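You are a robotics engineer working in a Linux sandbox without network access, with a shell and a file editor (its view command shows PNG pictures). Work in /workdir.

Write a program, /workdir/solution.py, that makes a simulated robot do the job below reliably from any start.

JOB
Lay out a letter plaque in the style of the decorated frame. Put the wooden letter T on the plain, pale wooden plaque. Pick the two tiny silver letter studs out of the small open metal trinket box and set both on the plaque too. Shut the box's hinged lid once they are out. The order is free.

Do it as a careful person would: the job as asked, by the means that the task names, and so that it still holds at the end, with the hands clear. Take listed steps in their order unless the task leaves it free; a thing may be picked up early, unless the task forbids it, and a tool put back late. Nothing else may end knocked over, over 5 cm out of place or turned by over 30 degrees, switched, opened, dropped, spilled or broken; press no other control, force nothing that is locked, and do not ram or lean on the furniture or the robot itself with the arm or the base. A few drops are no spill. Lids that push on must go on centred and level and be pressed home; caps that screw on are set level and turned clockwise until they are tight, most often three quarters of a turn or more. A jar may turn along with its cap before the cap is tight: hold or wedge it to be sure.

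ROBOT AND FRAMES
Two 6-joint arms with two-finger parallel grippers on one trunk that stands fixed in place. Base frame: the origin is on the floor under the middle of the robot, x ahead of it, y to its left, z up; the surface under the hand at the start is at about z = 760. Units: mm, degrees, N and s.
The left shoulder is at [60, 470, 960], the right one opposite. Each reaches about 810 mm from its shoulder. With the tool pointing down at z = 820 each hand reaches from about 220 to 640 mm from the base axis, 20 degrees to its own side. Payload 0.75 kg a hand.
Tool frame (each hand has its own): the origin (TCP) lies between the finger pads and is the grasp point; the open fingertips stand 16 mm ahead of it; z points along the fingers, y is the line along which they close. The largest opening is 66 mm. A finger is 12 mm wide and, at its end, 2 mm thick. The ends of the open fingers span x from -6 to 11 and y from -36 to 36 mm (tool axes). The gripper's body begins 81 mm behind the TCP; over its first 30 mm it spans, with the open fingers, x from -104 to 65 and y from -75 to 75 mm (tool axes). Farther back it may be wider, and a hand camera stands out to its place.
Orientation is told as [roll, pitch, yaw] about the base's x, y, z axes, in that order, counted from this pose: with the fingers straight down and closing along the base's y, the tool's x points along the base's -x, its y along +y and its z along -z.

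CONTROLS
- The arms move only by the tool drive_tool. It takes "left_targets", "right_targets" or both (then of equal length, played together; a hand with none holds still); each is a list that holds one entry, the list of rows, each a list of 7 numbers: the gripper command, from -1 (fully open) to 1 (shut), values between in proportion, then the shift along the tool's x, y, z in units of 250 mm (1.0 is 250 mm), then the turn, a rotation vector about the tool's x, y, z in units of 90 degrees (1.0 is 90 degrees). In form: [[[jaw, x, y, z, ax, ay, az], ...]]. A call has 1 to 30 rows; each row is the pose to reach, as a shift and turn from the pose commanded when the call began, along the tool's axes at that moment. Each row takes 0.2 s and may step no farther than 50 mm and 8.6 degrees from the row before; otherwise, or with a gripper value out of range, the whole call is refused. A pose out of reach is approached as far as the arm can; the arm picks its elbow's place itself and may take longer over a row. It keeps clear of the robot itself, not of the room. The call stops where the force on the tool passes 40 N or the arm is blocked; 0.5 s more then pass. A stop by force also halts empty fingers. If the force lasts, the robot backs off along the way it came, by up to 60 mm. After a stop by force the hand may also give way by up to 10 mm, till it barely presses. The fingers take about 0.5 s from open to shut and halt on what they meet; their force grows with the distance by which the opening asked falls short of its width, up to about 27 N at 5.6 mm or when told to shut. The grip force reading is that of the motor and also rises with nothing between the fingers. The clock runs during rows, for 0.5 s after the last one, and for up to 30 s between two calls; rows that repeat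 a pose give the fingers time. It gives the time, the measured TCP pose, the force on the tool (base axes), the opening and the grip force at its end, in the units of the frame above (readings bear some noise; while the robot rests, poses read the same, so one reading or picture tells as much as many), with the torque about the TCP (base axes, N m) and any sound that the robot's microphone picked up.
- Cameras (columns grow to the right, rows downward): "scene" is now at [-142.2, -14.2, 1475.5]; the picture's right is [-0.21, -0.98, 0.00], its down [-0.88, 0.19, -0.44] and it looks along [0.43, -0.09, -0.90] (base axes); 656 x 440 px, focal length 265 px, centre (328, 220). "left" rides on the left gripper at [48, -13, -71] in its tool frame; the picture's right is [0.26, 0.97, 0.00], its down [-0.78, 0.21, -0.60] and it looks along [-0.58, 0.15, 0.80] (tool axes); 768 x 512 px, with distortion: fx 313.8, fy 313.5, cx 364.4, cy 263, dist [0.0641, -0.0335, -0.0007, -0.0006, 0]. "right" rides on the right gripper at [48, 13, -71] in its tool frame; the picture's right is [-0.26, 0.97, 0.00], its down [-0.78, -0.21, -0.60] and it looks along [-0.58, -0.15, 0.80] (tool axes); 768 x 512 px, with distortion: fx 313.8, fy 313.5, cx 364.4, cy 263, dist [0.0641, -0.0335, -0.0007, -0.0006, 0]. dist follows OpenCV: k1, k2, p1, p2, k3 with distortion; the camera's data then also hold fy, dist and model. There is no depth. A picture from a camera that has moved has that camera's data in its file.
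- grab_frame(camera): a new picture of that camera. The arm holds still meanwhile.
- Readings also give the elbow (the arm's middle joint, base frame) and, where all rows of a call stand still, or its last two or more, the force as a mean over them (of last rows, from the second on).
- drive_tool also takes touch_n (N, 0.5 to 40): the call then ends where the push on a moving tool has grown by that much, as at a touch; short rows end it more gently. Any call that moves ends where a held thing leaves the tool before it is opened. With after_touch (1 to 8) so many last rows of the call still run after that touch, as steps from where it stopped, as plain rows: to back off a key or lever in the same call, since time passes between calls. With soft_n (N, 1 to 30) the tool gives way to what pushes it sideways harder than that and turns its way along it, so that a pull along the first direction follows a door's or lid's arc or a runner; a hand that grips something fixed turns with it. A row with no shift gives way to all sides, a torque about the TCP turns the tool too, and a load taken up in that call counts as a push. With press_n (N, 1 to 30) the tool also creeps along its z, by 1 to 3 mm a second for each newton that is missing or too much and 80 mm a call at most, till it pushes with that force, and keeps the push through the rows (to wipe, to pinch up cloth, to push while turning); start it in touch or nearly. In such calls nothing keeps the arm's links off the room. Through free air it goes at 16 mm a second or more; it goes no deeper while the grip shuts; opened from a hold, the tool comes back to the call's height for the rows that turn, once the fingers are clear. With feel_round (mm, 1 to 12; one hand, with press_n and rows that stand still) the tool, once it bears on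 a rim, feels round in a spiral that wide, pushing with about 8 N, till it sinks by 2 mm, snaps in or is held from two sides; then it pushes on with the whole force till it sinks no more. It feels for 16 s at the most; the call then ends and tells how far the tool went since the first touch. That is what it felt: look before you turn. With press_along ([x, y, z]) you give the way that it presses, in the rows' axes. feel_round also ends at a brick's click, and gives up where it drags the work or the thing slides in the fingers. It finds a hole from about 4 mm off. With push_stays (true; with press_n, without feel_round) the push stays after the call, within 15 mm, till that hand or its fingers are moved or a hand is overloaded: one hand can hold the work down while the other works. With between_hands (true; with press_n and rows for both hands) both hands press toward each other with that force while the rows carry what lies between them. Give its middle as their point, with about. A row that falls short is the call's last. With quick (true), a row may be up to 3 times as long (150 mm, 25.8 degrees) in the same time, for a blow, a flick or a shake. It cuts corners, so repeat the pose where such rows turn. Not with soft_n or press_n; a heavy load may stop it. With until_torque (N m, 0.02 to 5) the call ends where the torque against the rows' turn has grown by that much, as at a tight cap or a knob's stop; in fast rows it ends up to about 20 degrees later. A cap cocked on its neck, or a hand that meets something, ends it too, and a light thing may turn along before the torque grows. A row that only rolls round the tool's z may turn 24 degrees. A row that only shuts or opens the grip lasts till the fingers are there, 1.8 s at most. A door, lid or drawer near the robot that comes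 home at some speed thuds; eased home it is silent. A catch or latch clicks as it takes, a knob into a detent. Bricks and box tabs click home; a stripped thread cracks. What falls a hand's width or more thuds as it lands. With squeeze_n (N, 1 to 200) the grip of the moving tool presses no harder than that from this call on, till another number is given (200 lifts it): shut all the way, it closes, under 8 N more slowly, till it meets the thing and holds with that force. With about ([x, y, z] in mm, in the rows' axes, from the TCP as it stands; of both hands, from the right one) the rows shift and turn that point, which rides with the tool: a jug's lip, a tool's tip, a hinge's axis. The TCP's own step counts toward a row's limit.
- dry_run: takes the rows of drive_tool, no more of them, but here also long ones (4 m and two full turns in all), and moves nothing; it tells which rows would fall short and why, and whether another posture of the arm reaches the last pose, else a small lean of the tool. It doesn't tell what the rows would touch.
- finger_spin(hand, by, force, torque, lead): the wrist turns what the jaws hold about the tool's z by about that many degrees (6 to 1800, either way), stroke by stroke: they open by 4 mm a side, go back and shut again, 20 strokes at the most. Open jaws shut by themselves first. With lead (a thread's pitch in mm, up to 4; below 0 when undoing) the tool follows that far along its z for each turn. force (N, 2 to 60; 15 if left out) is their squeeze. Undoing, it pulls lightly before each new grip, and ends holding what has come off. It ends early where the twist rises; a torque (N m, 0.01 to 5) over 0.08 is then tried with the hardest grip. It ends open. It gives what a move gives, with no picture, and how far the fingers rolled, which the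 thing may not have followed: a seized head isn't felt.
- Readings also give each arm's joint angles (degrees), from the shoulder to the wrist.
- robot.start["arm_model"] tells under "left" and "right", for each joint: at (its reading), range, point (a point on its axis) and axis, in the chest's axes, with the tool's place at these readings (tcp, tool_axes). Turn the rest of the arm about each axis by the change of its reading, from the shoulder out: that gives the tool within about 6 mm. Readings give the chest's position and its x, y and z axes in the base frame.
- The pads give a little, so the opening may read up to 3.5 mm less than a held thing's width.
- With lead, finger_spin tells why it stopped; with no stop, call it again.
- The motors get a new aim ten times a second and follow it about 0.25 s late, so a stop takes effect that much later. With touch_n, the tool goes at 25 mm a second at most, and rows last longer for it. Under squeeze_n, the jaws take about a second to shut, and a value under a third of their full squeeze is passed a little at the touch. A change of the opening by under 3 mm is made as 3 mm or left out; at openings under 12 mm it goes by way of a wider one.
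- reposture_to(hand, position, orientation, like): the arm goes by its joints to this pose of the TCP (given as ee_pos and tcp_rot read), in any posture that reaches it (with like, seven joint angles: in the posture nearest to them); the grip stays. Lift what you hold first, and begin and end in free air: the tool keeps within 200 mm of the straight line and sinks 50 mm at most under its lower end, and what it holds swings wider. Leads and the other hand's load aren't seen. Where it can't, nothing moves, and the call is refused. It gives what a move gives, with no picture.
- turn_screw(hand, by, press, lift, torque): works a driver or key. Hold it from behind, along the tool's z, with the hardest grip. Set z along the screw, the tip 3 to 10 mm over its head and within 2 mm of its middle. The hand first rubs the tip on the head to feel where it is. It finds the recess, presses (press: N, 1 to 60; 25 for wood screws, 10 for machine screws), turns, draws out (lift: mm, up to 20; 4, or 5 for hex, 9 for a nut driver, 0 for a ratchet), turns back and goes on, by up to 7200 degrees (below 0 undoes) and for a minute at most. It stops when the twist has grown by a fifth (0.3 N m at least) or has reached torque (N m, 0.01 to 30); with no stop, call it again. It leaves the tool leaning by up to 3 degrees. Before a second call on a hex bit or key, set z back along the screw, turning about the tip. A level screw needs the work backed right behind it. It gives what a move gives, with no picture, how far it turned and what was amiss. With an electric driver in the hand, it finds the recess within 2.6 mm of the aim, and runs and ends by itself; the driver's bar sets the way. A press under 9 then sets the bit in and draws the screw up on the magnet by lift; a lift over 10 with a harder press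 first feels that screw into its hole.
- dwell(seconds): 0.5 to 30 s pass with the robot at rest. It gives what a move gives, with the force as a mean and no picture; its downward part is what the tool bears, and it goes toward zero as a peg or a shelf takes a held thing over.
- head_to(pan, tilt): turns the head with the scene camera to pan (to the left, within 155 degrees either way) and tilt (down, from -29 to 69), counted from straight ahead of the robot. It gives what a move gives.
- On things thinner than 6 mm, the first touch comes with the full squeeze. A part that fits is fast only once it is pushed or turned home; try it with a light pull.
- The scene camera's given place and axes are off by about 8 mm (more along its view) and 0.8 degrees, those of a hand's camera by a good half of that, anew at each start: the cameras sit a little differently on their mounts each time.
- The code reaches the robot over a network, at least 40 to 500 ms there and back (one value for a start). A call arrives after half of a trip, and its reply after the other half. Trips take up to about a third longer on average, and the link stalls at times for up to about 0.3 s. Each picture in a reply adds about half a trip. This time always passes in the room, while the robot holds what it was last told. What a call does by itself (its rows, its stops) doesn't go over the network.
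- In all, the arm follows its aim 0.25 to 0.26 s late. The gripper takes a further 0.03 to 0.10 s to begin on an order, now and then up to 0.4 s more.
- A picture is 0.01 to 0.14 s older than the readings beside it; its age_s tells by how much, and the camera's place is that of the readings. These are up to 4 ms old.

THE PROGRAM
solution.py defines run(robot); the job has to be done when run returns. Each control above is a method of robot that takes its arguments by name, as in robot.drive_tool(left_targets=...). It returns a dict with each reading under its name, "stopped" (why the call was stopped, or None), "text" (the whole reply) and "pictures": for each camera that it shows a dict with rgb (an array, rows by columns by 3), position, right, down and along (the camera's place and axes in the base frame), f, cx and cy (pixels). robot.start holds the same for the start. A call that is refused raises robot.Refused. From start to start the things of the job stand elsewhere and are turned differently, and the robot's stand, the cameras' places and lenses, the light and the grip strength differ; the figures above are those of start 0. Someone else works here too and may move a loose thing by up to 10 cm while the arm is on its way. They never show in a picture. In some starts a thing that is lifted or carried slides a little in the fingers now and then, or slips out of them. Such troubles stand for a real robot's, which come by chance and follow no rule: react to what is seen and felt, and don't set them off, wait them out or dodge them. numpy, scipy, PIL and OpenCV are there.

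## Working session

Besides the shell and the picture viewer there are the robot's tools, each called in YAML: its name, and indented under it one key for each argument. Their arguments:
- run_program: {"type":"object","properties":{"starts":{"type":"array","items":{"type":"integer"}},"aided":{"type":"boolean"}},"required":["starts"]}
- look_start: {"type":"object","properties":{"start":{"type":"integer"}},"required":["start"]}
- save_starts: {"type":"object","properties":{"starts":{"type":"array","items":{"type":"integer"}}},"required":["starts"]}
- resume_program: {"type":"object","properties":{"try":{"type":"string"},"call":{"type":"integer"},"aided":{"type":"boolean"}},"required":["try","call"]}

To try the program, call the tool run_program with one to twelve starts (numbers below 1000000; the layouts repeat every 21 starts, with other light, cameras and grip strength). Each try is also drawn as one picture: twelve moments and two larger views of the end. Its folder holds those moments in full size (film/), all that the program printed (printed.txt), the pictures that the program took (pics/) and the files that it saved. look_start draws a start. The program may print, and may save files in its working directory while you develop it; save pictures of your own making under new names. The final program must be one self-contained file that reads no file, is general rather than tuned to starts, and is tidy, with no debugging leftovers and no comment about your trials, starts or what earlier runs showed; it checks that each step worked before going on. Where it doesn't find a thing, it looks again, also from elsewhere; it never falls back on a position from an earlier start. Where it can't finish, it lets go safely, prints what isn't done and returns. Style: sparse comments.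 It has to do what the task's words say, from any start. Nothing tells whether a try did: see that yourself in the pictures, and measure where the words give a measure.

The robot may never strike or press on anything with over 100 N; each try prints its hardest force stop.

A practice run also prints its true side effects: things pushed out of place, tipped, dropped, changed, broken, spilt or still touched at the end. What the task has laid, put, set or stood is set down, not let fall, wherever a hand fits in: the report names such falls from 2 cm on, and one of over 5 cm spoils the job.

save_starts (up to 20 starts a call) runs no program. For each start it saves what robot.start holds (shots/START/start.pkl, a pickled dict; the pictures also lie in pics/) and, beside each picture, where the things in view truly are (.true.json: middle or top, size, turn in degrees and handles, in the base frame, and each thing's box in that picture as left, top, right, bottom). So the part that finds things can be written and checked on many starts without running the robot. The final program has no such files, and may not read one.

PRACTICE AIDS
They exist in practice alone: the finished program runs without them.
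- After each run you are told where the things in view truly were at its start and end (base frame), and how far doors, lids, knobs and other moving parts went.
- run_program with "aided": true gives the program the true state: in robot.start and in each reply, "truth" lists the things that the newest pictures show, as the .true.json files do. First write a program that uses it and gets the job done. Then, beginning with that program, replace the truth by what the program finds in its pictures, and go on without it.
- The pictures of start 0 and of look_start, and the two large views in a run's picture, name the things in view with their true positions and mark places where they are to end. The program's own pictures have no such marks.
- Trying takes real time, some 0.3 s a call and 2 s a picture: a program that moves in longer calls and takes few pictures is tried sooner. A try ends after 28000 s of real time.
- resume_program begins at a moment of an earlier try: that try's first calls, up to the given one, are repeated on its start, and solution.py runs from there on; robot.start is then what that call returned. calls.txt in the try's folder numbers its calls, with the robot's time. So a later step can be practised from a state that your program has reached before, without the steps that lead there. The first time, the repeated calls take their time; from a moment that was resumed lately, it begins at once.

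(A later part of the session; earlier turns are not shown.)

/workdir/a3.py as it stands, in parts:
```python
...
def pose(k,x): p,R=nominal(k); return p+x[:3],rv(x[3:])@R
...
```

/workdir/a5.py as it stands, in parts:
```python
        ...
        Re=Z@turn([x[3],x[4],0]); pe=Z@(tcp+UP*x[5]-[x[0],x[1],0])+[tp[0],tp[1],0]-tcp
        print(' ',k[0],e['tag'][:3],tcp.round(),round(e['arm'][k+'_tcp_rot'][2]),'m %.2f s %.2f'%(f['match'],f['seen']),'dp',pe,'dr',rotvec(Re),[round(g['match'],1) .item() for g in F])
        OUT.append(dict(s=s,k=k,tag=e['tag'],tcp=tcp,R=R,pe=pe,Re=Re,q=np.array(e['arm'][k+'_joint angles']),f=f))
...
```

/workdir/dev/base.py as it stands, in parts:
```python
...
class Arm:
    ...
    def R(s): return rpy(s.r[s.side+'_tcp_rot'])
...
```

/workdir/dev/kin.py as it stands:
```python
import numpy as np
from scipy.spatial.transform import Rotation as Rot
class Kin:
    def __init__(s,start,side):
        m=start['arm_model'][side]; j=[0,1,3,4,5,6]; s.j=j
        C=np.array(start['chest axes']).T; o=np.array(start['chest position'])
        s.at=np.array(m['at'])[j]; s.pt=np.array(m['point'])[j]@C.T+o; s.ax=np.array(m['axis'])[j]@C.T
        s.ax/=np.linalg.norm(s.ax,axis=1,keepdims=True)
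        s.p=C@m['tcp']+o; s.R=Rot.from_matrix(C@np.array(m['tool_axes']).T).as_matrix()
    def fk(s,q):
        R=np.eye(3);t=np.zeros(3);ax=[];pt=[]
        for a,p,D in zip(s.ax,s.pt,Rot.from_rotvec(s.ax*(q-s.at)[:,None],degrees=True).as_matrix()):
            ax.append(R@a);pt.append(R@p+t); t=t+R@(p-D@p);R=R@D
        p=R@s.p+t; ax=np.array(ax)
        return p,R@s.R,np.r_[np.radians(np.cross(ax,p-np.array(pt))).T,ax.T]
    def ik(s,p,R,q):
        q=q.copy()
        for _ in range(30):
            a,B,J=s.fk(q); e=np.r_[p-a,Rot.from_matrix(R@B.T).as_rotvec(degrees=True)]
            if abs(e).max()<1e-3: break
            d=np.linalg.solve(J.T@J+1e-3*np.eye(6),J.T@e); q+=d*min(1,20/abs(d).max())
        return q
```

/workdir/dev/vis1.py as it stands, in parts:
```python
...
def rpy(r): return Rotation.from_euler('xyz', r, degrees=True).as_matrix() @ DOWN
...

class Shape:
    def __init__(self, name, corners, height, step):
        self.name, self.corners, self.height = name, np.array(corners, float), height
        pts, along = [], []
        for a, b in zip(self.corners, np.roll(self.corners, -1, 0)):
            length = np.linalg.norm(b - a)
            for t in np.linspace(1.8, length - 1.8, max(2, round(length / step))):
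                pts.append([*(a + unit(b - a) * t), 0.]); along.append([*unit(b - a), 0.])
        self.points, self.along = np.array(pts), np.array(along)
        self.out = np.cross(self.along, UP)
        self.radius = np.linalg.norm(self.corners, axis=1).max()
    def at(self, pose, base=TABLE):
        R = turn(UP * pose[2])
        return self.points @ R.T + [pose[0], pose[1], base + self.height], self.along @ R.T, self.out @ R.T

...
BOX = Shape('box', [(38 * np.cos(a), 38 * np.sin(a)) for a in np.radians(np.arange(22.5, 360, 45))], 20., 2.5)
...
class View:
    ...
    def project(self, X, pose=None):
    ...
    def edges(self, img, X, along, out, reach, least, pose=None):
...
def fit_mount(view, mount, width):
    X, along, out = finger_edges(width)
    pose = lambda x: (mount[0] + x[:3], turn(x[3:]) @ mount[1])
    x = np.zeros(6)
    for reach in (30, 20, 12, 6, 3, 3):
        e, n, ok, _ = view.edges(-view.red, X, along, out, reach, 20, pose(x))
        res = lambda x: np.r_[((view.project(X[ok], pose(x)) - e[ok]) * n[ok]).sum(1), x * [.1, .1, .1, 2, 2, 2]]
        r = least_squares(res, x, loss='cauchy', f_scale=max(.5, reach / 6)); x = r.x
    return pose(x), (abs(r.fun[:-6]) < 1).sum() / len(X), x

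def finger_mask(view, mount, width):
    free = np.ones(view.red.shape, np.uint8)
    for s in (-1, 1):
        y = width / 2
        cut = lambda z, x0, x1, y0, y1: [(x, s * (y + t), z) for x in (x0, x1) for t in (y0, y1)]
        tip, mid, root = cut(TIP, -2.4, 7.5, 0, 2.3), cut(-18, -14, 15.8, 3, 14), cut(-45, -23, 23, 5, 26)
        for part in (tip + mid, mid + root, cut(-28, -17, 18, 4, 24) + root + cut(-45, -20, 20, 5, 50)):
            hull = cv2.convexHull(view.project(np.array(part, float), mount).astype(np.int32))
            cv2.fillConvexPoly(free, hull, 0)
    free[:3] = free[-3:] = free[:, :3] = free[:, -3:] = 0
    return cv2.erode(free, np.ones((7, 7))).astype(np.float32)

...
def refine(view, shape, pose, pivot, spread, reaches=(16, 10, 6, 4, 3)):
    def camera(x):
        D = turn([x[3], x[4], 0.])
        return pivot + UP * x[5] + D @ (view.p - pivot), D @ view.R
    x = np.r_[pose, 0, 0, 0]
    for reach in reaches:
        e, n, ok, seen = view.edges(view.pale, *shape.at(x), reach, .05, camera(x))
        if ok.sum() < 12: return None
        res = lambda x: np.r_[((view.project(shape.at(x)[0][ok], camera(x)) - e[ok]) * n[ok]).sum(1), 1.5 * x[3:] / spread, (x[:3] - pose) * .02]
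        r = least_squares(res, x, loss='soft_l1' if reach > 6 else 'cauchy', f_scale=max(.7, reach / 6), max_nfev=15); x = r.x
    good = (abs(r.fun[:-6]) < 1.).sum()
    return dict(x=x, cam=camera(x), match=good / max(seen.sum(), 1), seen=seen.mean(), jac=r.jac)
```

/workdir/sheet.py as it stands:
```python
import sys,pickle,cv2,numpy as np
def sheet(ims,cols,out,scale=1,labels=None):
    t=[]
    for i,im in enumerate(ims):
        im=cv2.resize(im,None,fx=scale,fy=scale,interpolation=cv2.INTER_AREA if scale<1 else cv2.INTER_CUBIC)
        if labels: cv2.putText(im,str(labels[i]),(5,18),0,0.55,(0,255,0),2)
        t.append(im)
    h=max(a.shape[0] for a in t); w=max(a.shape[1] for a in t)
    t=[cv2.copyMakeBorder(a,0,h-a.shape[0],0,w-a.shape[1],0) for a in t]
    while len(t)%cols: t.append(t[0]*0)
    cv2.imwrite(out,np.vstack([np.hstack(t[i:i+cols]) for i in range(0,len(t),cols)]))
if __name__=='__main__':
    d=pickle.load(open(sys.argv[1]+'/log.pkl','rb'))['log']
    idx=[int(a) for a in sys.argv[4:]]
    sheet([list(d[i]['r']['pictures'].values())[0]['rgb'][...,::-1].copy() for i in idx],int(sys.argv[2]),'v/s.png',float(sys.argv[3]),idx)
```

View /workdir/v/s.png

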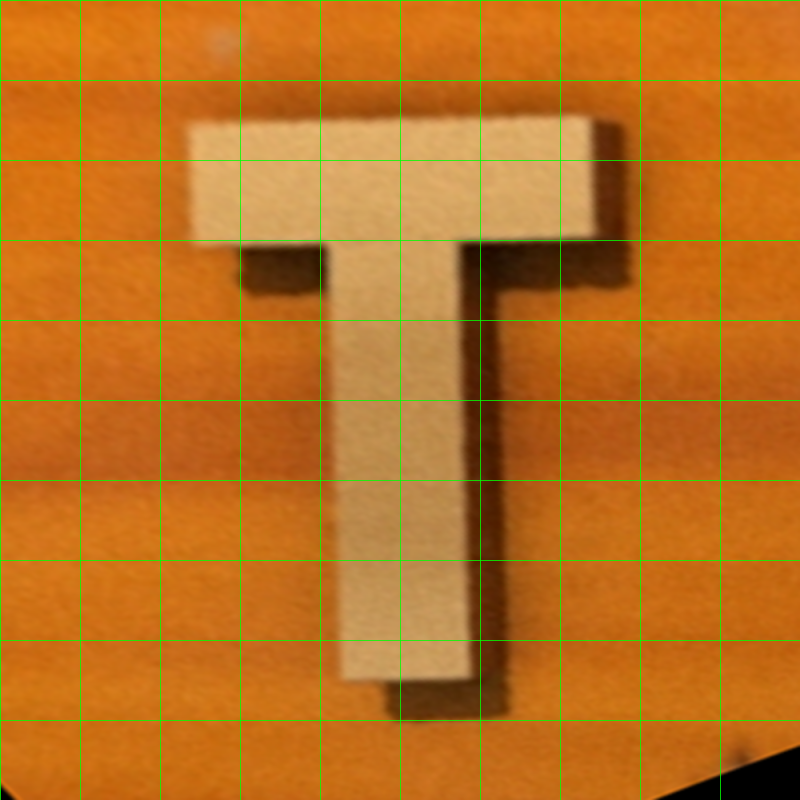

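```bash
cd /workdir; python3 - <<'E'
s=open('dev/vis1.py').read()
s=s.replace("class Shape:",'''def solve(misfit, x, mean, spread, scale, rounds=4):
    """Gauss-Newton with Cauchy weights on the misfits and a plain prior."""
    for _ in range(rounds):
        r = misfit(x)
        J = np.stack([(misfit(x + d) - r) / .01 for d in .01 * np.eye(len(x))], 1)
        w = 1 / (1 + (r / scale) ** 2)
        info = J.T @ (J * w[:, None]) + np.diag(spread ** -2.)
        x = x - np.linalg.solve(info, J.T @ (w * r) + (x - mean) / spread ** 2)
    return x, misfit(x), info

class Shape:''')
a=s.index("    x = np.zeros(6)\n    for reach in (30"); b=s.index("def finger_mask")
s=s[:a]+'''    best = (-1, None)
    for slide in (0, -8, 8):
        x = np.r_[slide * mount[1][:, 2], 0, 0, 0]
        for reach in (24, 16, 10, 6, 3, 3):
            e, n, ok, _ = view.edges(-view.red, X, along, out, reach, 12, pose(x))
            x, r, _ = solve(lambda x: ((view.project(X[ok], pose(x)) - e[ok]) * n[ok]).sum(1), x, 0, np.array([6, 6, 6, .3, .3, .3]), max(.5, reach / 5))
        best = max(best, ((abs(r) < 1).sum() / len(X), x), key=lambda b: b[0])
    return pose(best[1]), best[0], best[1]

'''+s[b:]
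a=s.index("        res = lambda x: np.r_[((view.project(shape"); 
s=s[:a]+'''        x, r, info = solve(lambda x: ((view.project(shape.at(x)[0][ok], camera(x)) - e[ok]) * n[ok]).sum(1), x, np.r_[pose, 0, 0, 0], np.r_[50, 50, 30, spread / 1.5], max(.7, reach / 4))
    return dict(x=x, cam=camera(x), match=(abs(r) < 1.).sum() / max(seen.sum(), 1), seen=seen.mean(), info=info)
'''
open('dev/vis1.py','w').write(s)
s=open('a5.py').read()
s=s.replace("        f=max(F","        if not F: print('none'); continue\n        f=max(F").replace(",[round(g['match'],1) .item() for g in F])",")")
open('a5.py','w').write(s)
E
time python3 a5.py
```

```text
0 left mount 1.0 [ 0.4  0.4  0.9  0.1 -0.1 -0.3]
0 right mount 0.7 [-7.9 -4.4  7.3  0.2 -0.3 -0.2]
  l T [294. 182. 968.] -40 m 0.93 s 1.00 dp [-6.4 -8.3  0.4] dr [-2.   2.3  4.3]
  l T [297. 179. 880.] -40 m 0.98 s 1.00 dp [-3.4 -4.3  1.6] dr [-2.5  2.5  5.2]
  l T [298. 177. 830.] -40 m 0.95 s 1.00 dp [-2.5 -3.3  2. ] dr [-2.3  2.3  5.7]
  l T [296. 163. 864.] 50 m 0.93 s 1.00 dp [-4.1 -2.2  1.1] dr [-3.5  2.3  5. ]
  l T [315. 181. 868.] -130 m 0.88 s 1.00 dp [-3.2 -4.8  0.6] dr [-2.4  2.1  5.2]
  l pla [362.  48. 970.] -50 m 0.97 s 1.00 dp [-7.6 -1.7  3.2] dr [-3.1  2.3  3.1]
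  l pla [362.  46. 913.] -50 m 0.97 s 1.00 dp [-6.1 -0.4  3.7] dr [-3.5  2.5  3.6]
  l pla [358.  29. 910.] 30 m 0.95 s 1.00 dp [-5.8  0.9  4.1] dr [-4.1  2.7  3.3]
  l pla [378.  45. 906.] -130 m 1.00 s 0.88 dp [-4.9 -1.   3.4] dr [-3.4  2.3  3.5]
  r box [ 384. -118.  973.] 67 m 0.82 s 1.00 dp [  9.3 -23.4  -3.9] dr [-0.9 -3.2  5.8]
  r box [ 386. -112.  907.] 67 m 0.88 s 1.00 dp [  7.4 -14.   -4. ] dr [-1.8 -3.5  7.2]
  r box [377. -98. 902.] -20 m 0.84 s 1.00 dp [11.3 -3.1  1.6] dr [-5.4 -1.4  7.7]
  r box [ 402. -110.  902.] 140 m 0.96 s 1.00 dp [ 0.9 -8.1  0. ] dr [-5.  -6.8  6.2]
  r pla [363.  21. 967.] 55 m 1.00 s 0.68 dp [-1.  -6.7 -2.8] dr [-5.4 -6.4  3.9]
  r pla [363.  21. 916.] 55 m 1.00 s 0.75 dp [-0.4 -5.  -1. ] dr [-5.6 -6.5  4.3]
  r pla [358.  39. 908.] -20 m 0.94 s 0.76 dp [ 4.2 -4.  -3.4] dr [-5.  -5.3  5. ]
1 left mount 1.0 [ 4.8  0.5 -2.7  0.1  0.  -0.3]
1 right mount 0.85 [ 2.7  0.7 -0.9  0.  -0.  -0.1]
  l T [440. 234. 967.] -39 m 0.97 s 1.00 dp [ 4.1 -8.7 -2. ] dr [ 1.3  0.7 -1.1]
  l T [443. 232. 884.] -40 m 0.97 s 1.00 dp [-0.4 -4.  -1.2] dr [ 0.5 -0.4 -1. ]
  l T [443. 232. 834.] -40 m 0.97 s 1.00 dp [-1.4 -2.8 -1.3] dr [ 0.2 -1.  -0.9]
  l T [438. 214. 861.] 50 m 0.98 s 1.00 dp [-1.3 -3.6 -2.7] dr [ 0.1 -0.6 -0.9]
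  l T [448. 224. 866.] 144 m 0.94 s 1.00 dp [-3.7 -2.2 -2.2] dr [-1.3 -2.1 -1.3]
none
none
none
none
  r box [ 485. -214.  975.] 67 m 0.62 s 1.00 dp [ 13.4 -11.2  -3.9] dr [-1.4  1.4 -2.6]
  r box [ 486. -212.  910.] 67 m 0.68 s 1.00 dp [ 5.7  0.6 -3.6] dr [-5.1 -0.3 -0.4]
  r box [ 476. -196.  903.] -20 m 0.84 s 1.00 dp [6.6 3.9 2.5] dr [-5.2  0.1 -0.5]
  r box [ 500. -209.  903.] 140 m 0.97 s 1.00 dp [-2.2 -5.3 -0.2] dr [-2.2 -4.6 -1.7]
  r pla [432. -82. 969.] 55 m 0.98 s 1.00 dp [ 2.8  0.7 -2.4] dr [-4.2 -3.  -2.1]
  r pla [433. -80. 923.] 55 m 0.96 s 1.00 dp [ 0.7  1.7 -2.2] dr [-4.6 -3.7 -1.5]
  r pla [427. -64. 919.] -20 m 1.00 s 1.00 dp [ 1.3  2.6 -2.8] dr [-4.3 -3.4 -1.5]
12 left mount 0.9875 [-2.9  0.3  1.5 -0.1 -0.3 -0.2]
12 right mount 0.7625 [-2.7  3.3 -3.4 -0.3 -0.2  0.3]
  l T [480. 210. 966.] -40 m 1.00 s 1.00 dp [ 6.7  0.1 -0.9] dr [1.4 1.  1.4]
  l T [482. 208. 881.] -40 m 1.00 s 1.00 dp [ 1.3 -0.6 -0.4] dr [ 1.8 -0.1  1.2]
  l T [483. 207. 832.] -40 m 1.00 s 0.56 dp [ 1.5  0.4 -2. ] dr [1.  0.4 0.9]
  l T [480. 189. 862.] 50 m 1.00 s 0.48 dp [ 3.  -0.3 -1.9] dr [1.  0.5 1.2]
  l T [498. 209. 871.] -130 m 1.00 s 1.00 dp [ 2.2 -0.5 -4. ] dr [ 0.4 -0.6  1.2]
  l pla [341. 159. 958.] -50 m 0.98 s 0.96 dp [0.3 1.3 0.5] dr [ 1.3 -0.9  1.6]
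  l pla [341. 158. 914.] -50 m 0.98 s 0.90 dp [ 1.2  0.5 -0. ] dr [ 1.1 -0.8  1.4]
  l pla [337. 141. 909.] 30 m 0.97 s 0.93 dp [ 3.3 -0.4  0.3] dr [0.8 0.4 1.4]
  l pla [358. 158. 910.] -130 m 0.99 s 0.96 dp [0.7 0.1 0.1] dr [ 0.8 -1.4  1.3]
  r box [ 434. -116.  973.] 66 m 0.83 s 1.00 dp [-1.7 16.6 -5.6] dr [-6.3 -0.8  2.8]
  r box [ 436. -114.  908.] 67 m 0.72 s 1.00 dp [-37.7   3.1   9.7] dr [ -4.1 -16.3   1. ]
  r box [426. -97. 902.] -20 m 0.86 s 1.00 dp [4.4 0.2 1.4] dr [-1.4  2.5  3.5]
  r box [ 450. -109.  903.] 140 m 0.95 s 1.00 dp [-4.4 -4.7 -1.1] dr [ 1.6 -2.3  2.6]
  r pla [341. 134. 966.] 54 m 1.00 s 0.25 dp [ 8.4 -8.2  0. ] dr [-0.1  0.1  3.1]
  r pla [342. 134. 918.] 54 m 1.00 s 0.51 dp [ 6.  -3.8 -1.1] dr [-0.9 -0.2  3.2]
  r pla [336. 151. 919.] -21 m 0.96 s 0.83 dp [ 6.8  0.7 -2.6] dr [-2.   0.9  2.8]
15 left mount 0.9875 [ 0.3 -1.4  1.5 -0.1 -0.2 -0. ]
15 right mount 0.7625 [ 0.   4.9 -1.5 -0.1 -0.2  0.2]
  l T [366. 211. 966.] -40 m 1.00 s 1.00 dp [ 6.9  2.7 -1.2] dr [ 1.6 -0.1 -0. ]
  l T [369. 207. 881.] -40 m 1.00 s 1.00 dp [ 2.6  2.  -0.9] dr [ 1.3 -0.6 -0.6]
  l T [369. 206. 831.] -40 m 1.00 s 1.00 dp [ 1.4  0.8 -1. ] dr [ 1.3 -0.8 -0.8]
  l T [365. 190. 862.] 50 m 0.99 s 1.00 dp [-0.1  0.9 -2.5] dr [ 1.7 -2.  -0.5]
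  l T [375. 199. 864.] 136 m 1.00 s 1.00 dp [ 3.1  1.3 -2.3] dr [ 1.2 -0.2 -0.1]
  l pla [376. 200. 867.] 136 m 0.23 s 0.51 dp [ 142.2 -324.2   -0. ] dr [ -0.4   0.5 -65. ]
none
none
none
  r box [ 383. -216.  971.] 67 m 0.64 s 1.00 dp [ 8.3 14.3 -1.2] dr [-4.9 -2.1  2.2]
  r box [ 386. -214.  906.] 67 m 0.72 s 1.00 dp [ 9.8 -4.2  0.2] dr [ 2.8 -0.   3.5]
  r box [ 376. -197.  901.] -20 m 0.82 s 1.00 dp [6.1 7.7 5.2] dr [-1.6 -1.4  3. ]
  r box [ 400. -211.  901.] 140 m 0.95 s 1.00 dp [-3.8 -1.9  1.5] dr [ 1.4 -6.1  2. ]
  r pla [286. -92. 961.] 55 m 0.95 s 1.00 dp [7.3 7.1 2.7] dr [-0.  -2.5  2.7]
  r pla [288. -90. 920.] 55 m 0.97 s 0.97 dp [5.7 9.5 2.5] dr [-0.7 -2.1  3.1]
  r pla [281. -76. 915.] -20 m 0.97 s 0.92 dp [-0.4  7.   1.8] dr [ 0.4 -4.4  3. ]
8 left mount 0.9875 [-0.8 -0.  -3.7  0.1 -0.2 -0.3]
8 right mount 0.725 [ 9.3 -2.5 -6.6 -0.5  0.1  0.6]
  l T [464. 234. 963.] -40 m 1.00 s 1.00 dp [ 6.9 -2.4 -0. ] dr [ 0.2 -0.5 -2.6]
  l T [467. 230. 880.] -40 m 1.00 s 1.00 dp [ 1.2 -4.   0.2] dr [ 0.5 -1.4 -2.9]
  l T [467. 230. 830.] -40 m 0.98 s 1.00 dp [-0.9 -5.1 -0.1] dr [ 0.7 -1.9 -3.1]
  l T [463. 212. 859.] 50 m 0.99 s 1.00 dp [-0.1 -4.9 -0.7] dr [ 0.2 -1.5 -2.7]
  l T [482. 232. 867.] -130 m 1.00 s 1.00 dp [ 1.3 -2.6 -2.4] dr [-1.1 -1.5 -2.9]
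  l pla [434.  71. 969.] -50 m 1.00 s 1.00 dp [-4.8 -3.7  1.3] dr [-0.7 -3.1 -1.3]
  l pla [434.  68. 913.] -50 m 1.00 s 1.00 dp [-4.3 -4.5  1.1] dr [-0.7 -2.9 -1.7]
  l pla [432.  50. 908.] 30 m 0.91 s 1.00 dp [-5.4 -7.1  1.8] dr [-0.3 -3.  -1.7]
  l pla [452.  67. 907.] -130 m 1.00 s 0.94 dp [-4.4 -5.6  1. ] dr [-0.4 -3.3 -1.5]
  r box [ 485. -114.  975.] 67 m 0.83 s 1.00 dp [-3.9 18.2 -1.8] dr [-2.9  0.6  0.5]
  r box [ 485. -113.  906.] 67 m 0.79 s 1.00 dp [ 2.6 -7.5 -0.3] dr [6.2 3.2 1. ]
  r box [477. -96. 903.] -20 m 0.73 s 1.00 dp [0.3 3.4 3.7] dr [1.4 2.8 0.3]
  r box [ 501. -109.  904.] 140 m 0.98 s 1.00 dp [-5.4 -3.1  2.6] dr [ 4.4 -0.7  0.1]
  r pla [435.  42. 946.] 55 m 1.00 s 0.59 dp [-3.9 -7.4  4.7] dr [3.1 0.4 1. ]
  r pla [436.  43. 925.] 55 m 1.00 s 0.64 dp [-3.1 -5.7  4.5] dr [2.8 0.8 1. ]
  r pla [432.  61. 918.] -21 m 0.93 s 1.00 dp [-0.7 -3.3  3.4] dr [2.4 1.5 1.1]
3 left mount 0.9625 [-5.3 -0.8  9.7  0.2 -0.3 -0.5]
3 right mount 0.875 [ 6.8  2.9 -3.8 -0.  -0.   0.1]
  l T [345. 237. 966.] -40 m 1.00 s 1.00 dp [-3.   3.1 -3.2] dr [2.4 1.2 1.4]
  l T [349. 232. 881.] -40 m 0.99 s 1.00 dp [-2.   6.1 -2. ] dr [2.  0.7 1.7]
  l T [350. 231. 830.] -40 m 0.98 s 0.95 dp [-0.4  6.7 -1.4] dr [2.  0.9 1.9]
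  l T [347. 216. 864.] 50 m 0.94 s 1.00 dp [-0.6  8.  -1.7] dr [1.1 1.5 1.5]
  l T [366. 236. 868.] -130 m 1.00 s 1.00 dp [ 1.4  5.7 -2. ] dr [1.2 2.4 1.4]
  l pla [329. 101. 968.] -50 m 0.99 s 1.00 dp [1.4 7.4 1.2] dr [2.7 2.  2. ]
  l pla [330.  97. 913.] -50 m 0.93 s 0.96 dp [1.3 9.8 0.7] dr [2.2 1.5 1.9]
  l pla [327.  82. 908.] 30 m 0.99 s 0.75 dp [0.8 7.5 1.1] dr [2.4 1.5 1.9]
  l pla [349.  98. 907.] -130 m 0.98 s 1.00 dp [1.3 8.7 1.3] dr [2.  1.2 1.9]
  r box [434. -65. 972.] 67 m 0.67 s 1.00 dp [ 6.1  9.  -2. ] dr [-5.9  0.4  3.1]
  r box [436. -63. 908.] 67 m 0.77 s 1.00 dp [ 7.4 -9.4 -1.7] dr [1.2 1.5 4. ]
  r box [428. -46. 904.] -20 m 0.86 s 1.00 dp [5.3 1.6 3.3] dr [-3.1  1.4  3.7]
  r box [452. -59. 904.] 140 m 0.96 s 1.00 dp [-2.2 -5.9  0.9] dr [-0.6 -3.1  2.8]
  r pla [330.  74. 950.] 55 m 1.00 s 0.70 dp [-0.9 -6.7  0.3] dr [-1.3 -2.9  3.4]
  r pla [330.  75. 922.] 55 m 1.00 s 0.75 dp [-0.9 -6.1  0.4] dr [-1.3 -2.7  3.6]
  r pla [326.  92. 916.] -20 m 0.98 s 1.00 dp [-0.8 -0.5 -0.3] dr [-2.5 -2.5  3.7]
real	0m16.224s
user	0m16.220s
sys	0m0.196s
```

```bash
cd /workdir; cat > a6.py <<'E'
import sys,time; sys.path.insert(0,'dev')
from vis1 import *
from sheet import sheet
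np.set_printoptions(suppress=True,precision=1,linewidth=200)
ims=[];E=pickle.load(open('v/err.pkl','rb'))
for s in (0,1,12,15,8,3):
    D=pickle.load(open(f'runs/005_start{s}/log.pkl','rb')); st=D['start']
    k='right'; v=View(st['pictures'][k]); R=rpy(st[k+'_tcp_rot']); m0=(R.T@(v.p-st[k+'_ee_pos']),R.T@v.R)
    for e in D['log'][1:]:
        if e['side']!=k: continue
        v=View(e['r']['pictures'][k]); M,q,x=fit_mount(v,m0,66); print(s,q,x) if s in(0,8) else 0
    for i in (11,12):
        if s not in(1,8,12): continue
        e=D['log'][i]; v=View(e['r']['pictures'][k]); tcp=np.array(e['arm'][k+'_ee_pos'])
        f=[a for a in E if a['s']==s and (a['tcp']==tcp).all()][0]['f']
        U=v.project(BOX.at(f['x'])[0],f['cam']); c=U.mean(0).round().astype(int)-[100,90]
        for src in ((255*(v.rgb[...,::-1]/255.)**.6).astype(np.uint8),cv2.applyColorMap(np.clip((v.pale-.5)*280,0,255).astype(np.uint8),cv2.COLORMAP_TURBO)):
            im=cv2.resize(cv2.copyMakeBorder(src,100,100,100,100,0)[c[1]+100:c[1]+300,c[0]+100:c[0]+300],None,fx=2,fy=2,interpolation=cv2.INTER_CUBIC)
            for u in (U-c+.25)*2: cv2.circle(im,tuple(np.round(u).astype(int).tolist()),1,(255,255,255),-1)
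            ims.append(im)
sheet(ims,4,'v/s.png')
E
python3 a6.py
```

```text
0 0.95 [-7.8 -4.6  7.4  0.1 -0.3 -0.3]
0 1.0 [-7.8 -4.5  7.4  0.1 -0.4 -0.2]
0 0.5 [-5.4 -0.1 -2.9 -0.6 -0.1  0.8]
0 0.9625 [-7.8 -4.4  7.3  0.1 -0.3 -0.2]
0 0.9375 [-7.8 -4.5  7.4  0.1 -0.3 -0.2]
0 1.0 [-7.8 -4.5  7.4  0.1 -0.4 -0.3]
0 0.875 [-7.9 -4.5  7.3  0.1 -0.3 -0.2]
8 1.0 [ 8.8 -2.9 -5.  -0.2  0.1  0.3]
8 1.0 [ 8.9 -2.9 -4.9 -0.2  0.   0.3]
8 1.0 [ 8.9 -3.  -5.1 -0.3  0.1  0.3]
8 0.95 [ 8.9 -2.9 -5.1 -0.2  0.1  0.3]
8 1.0 [ 8.8 -2.9 -5.  -0.2  0.1  0.3]
8 1.0 [ 8.8 -2.9 -5.  -0.2  0.1  0.3]
8 1.0 [ 8.8 -2.9 -5.  -0.2  0.1  0.3]
```

View /workdir/v/s.png

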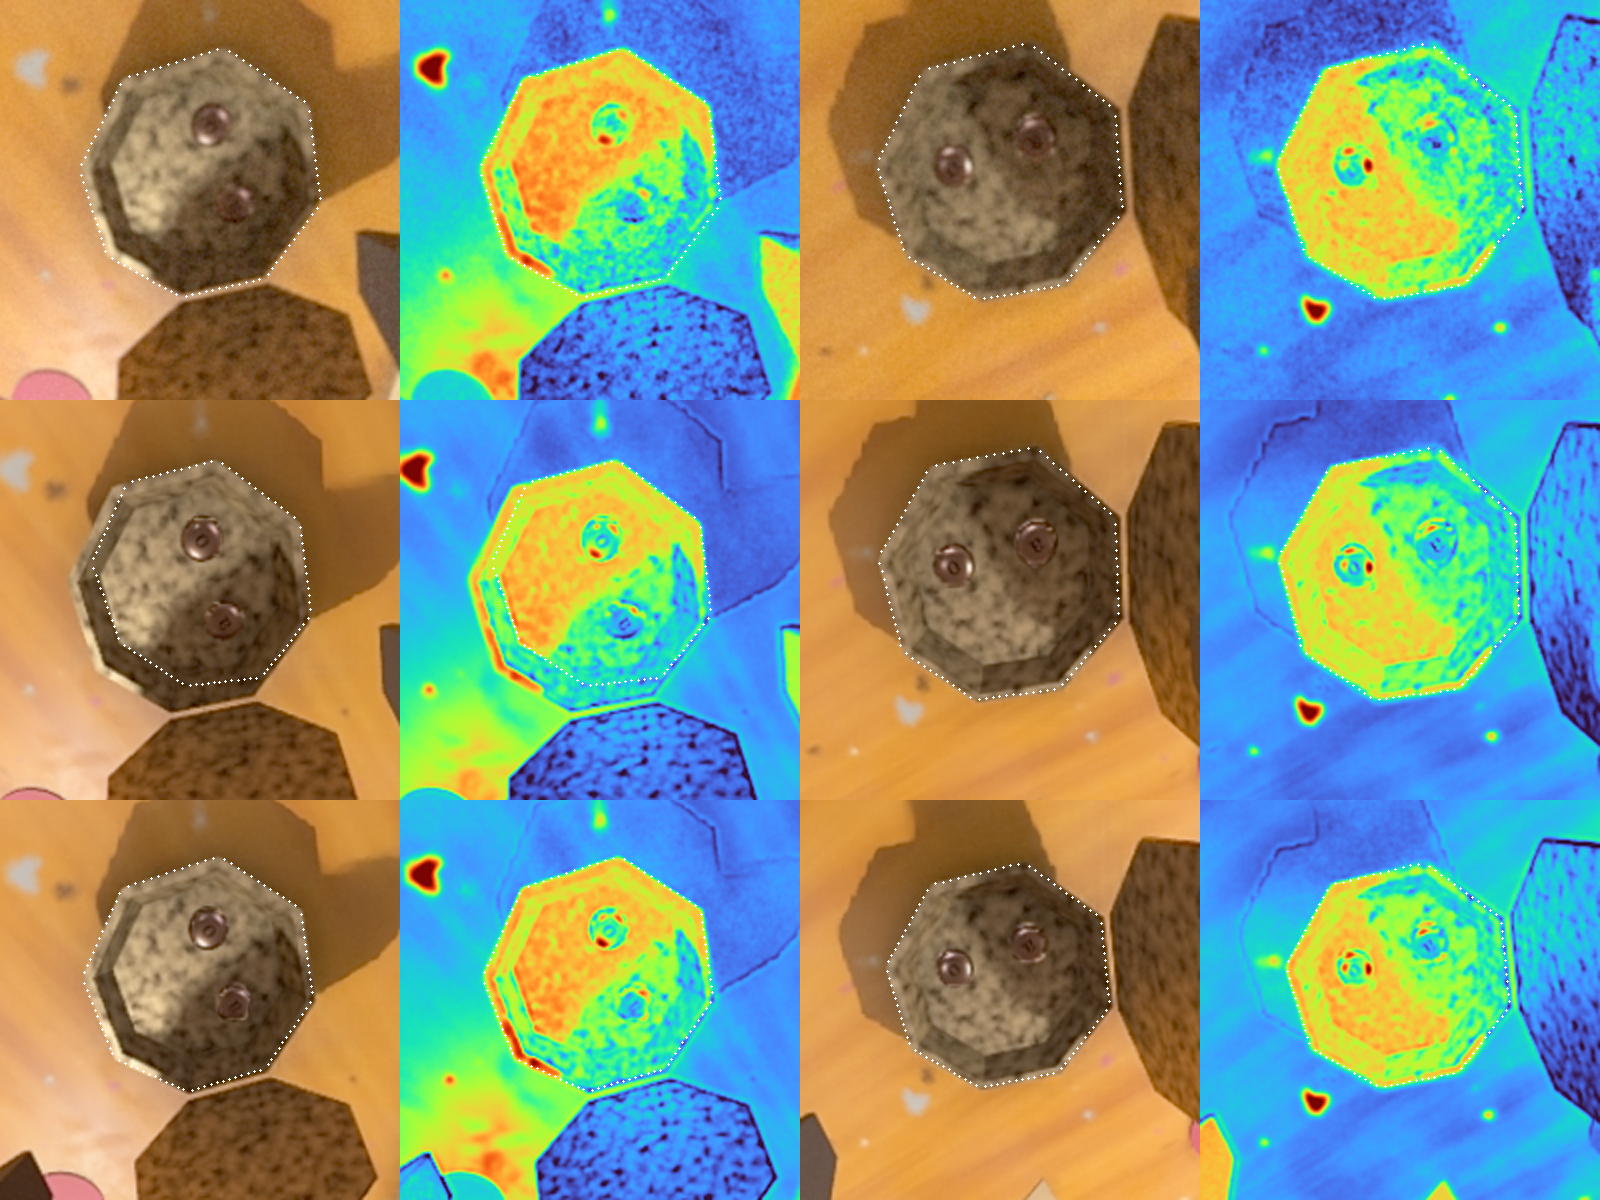

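```bash
cd /workdir; cat > a7.py <<'E'
import sys,time; sys.path.insert(0,'dev')
from vis1 import *
from sheet import sheet
ims=[];E=pickle.load(open('v/err.pkl','rb'))
for s,i in ((1,11),(12,12),(3,11),(15,13),(0,11),(8,10)):
    D=pickle.load(open(f'runs/005_start{s}/log.pkl','rb')); k='right'
    e=D['log'][i]; v=View(e['r']['pictures'][k]); tcp=np.array(e['arm'][k+'_ee_pos'])
    f=[a for a in E if a['s']==s and (a['tcp']==tcp).all()][0]['f']
    U=v.project(BOX.at(f['x'])[0],f['cam']); c=U.mean(0).round().astype(int)-[100,90]
    g=cv2.GaussianBlur(v.rgb.astype(np.float32),(0,0),1.)+4
    cm=lambda a,lo,hi:cv2.applyColorMap(np.clip((a-lo)/(hi-lo)*255,0,255).astype(np.uint8),cv2.COLORMAP_TURBO)
    for src in (v.rgb[...,::-1],cm(np.sqrt(np.maximum(g[...,0]-g[...,1],0)),0,12),cm((g[...,0]+g[...,2])/2/g[...,1],.8,1.3)):
        ims.append(cv2.resize(cv2.copyMakeBorder(src,100,100,100,100,0)[c[1]+100:c[1]+330,c[0]+100:c[0]+300],None,fx=1.3,fy=1.3,interpolation=cv2.INTER_CUBIC))
sheet(ims,6,'v/s.png')
E
python3 a7.py
```

```text
(no output)
```

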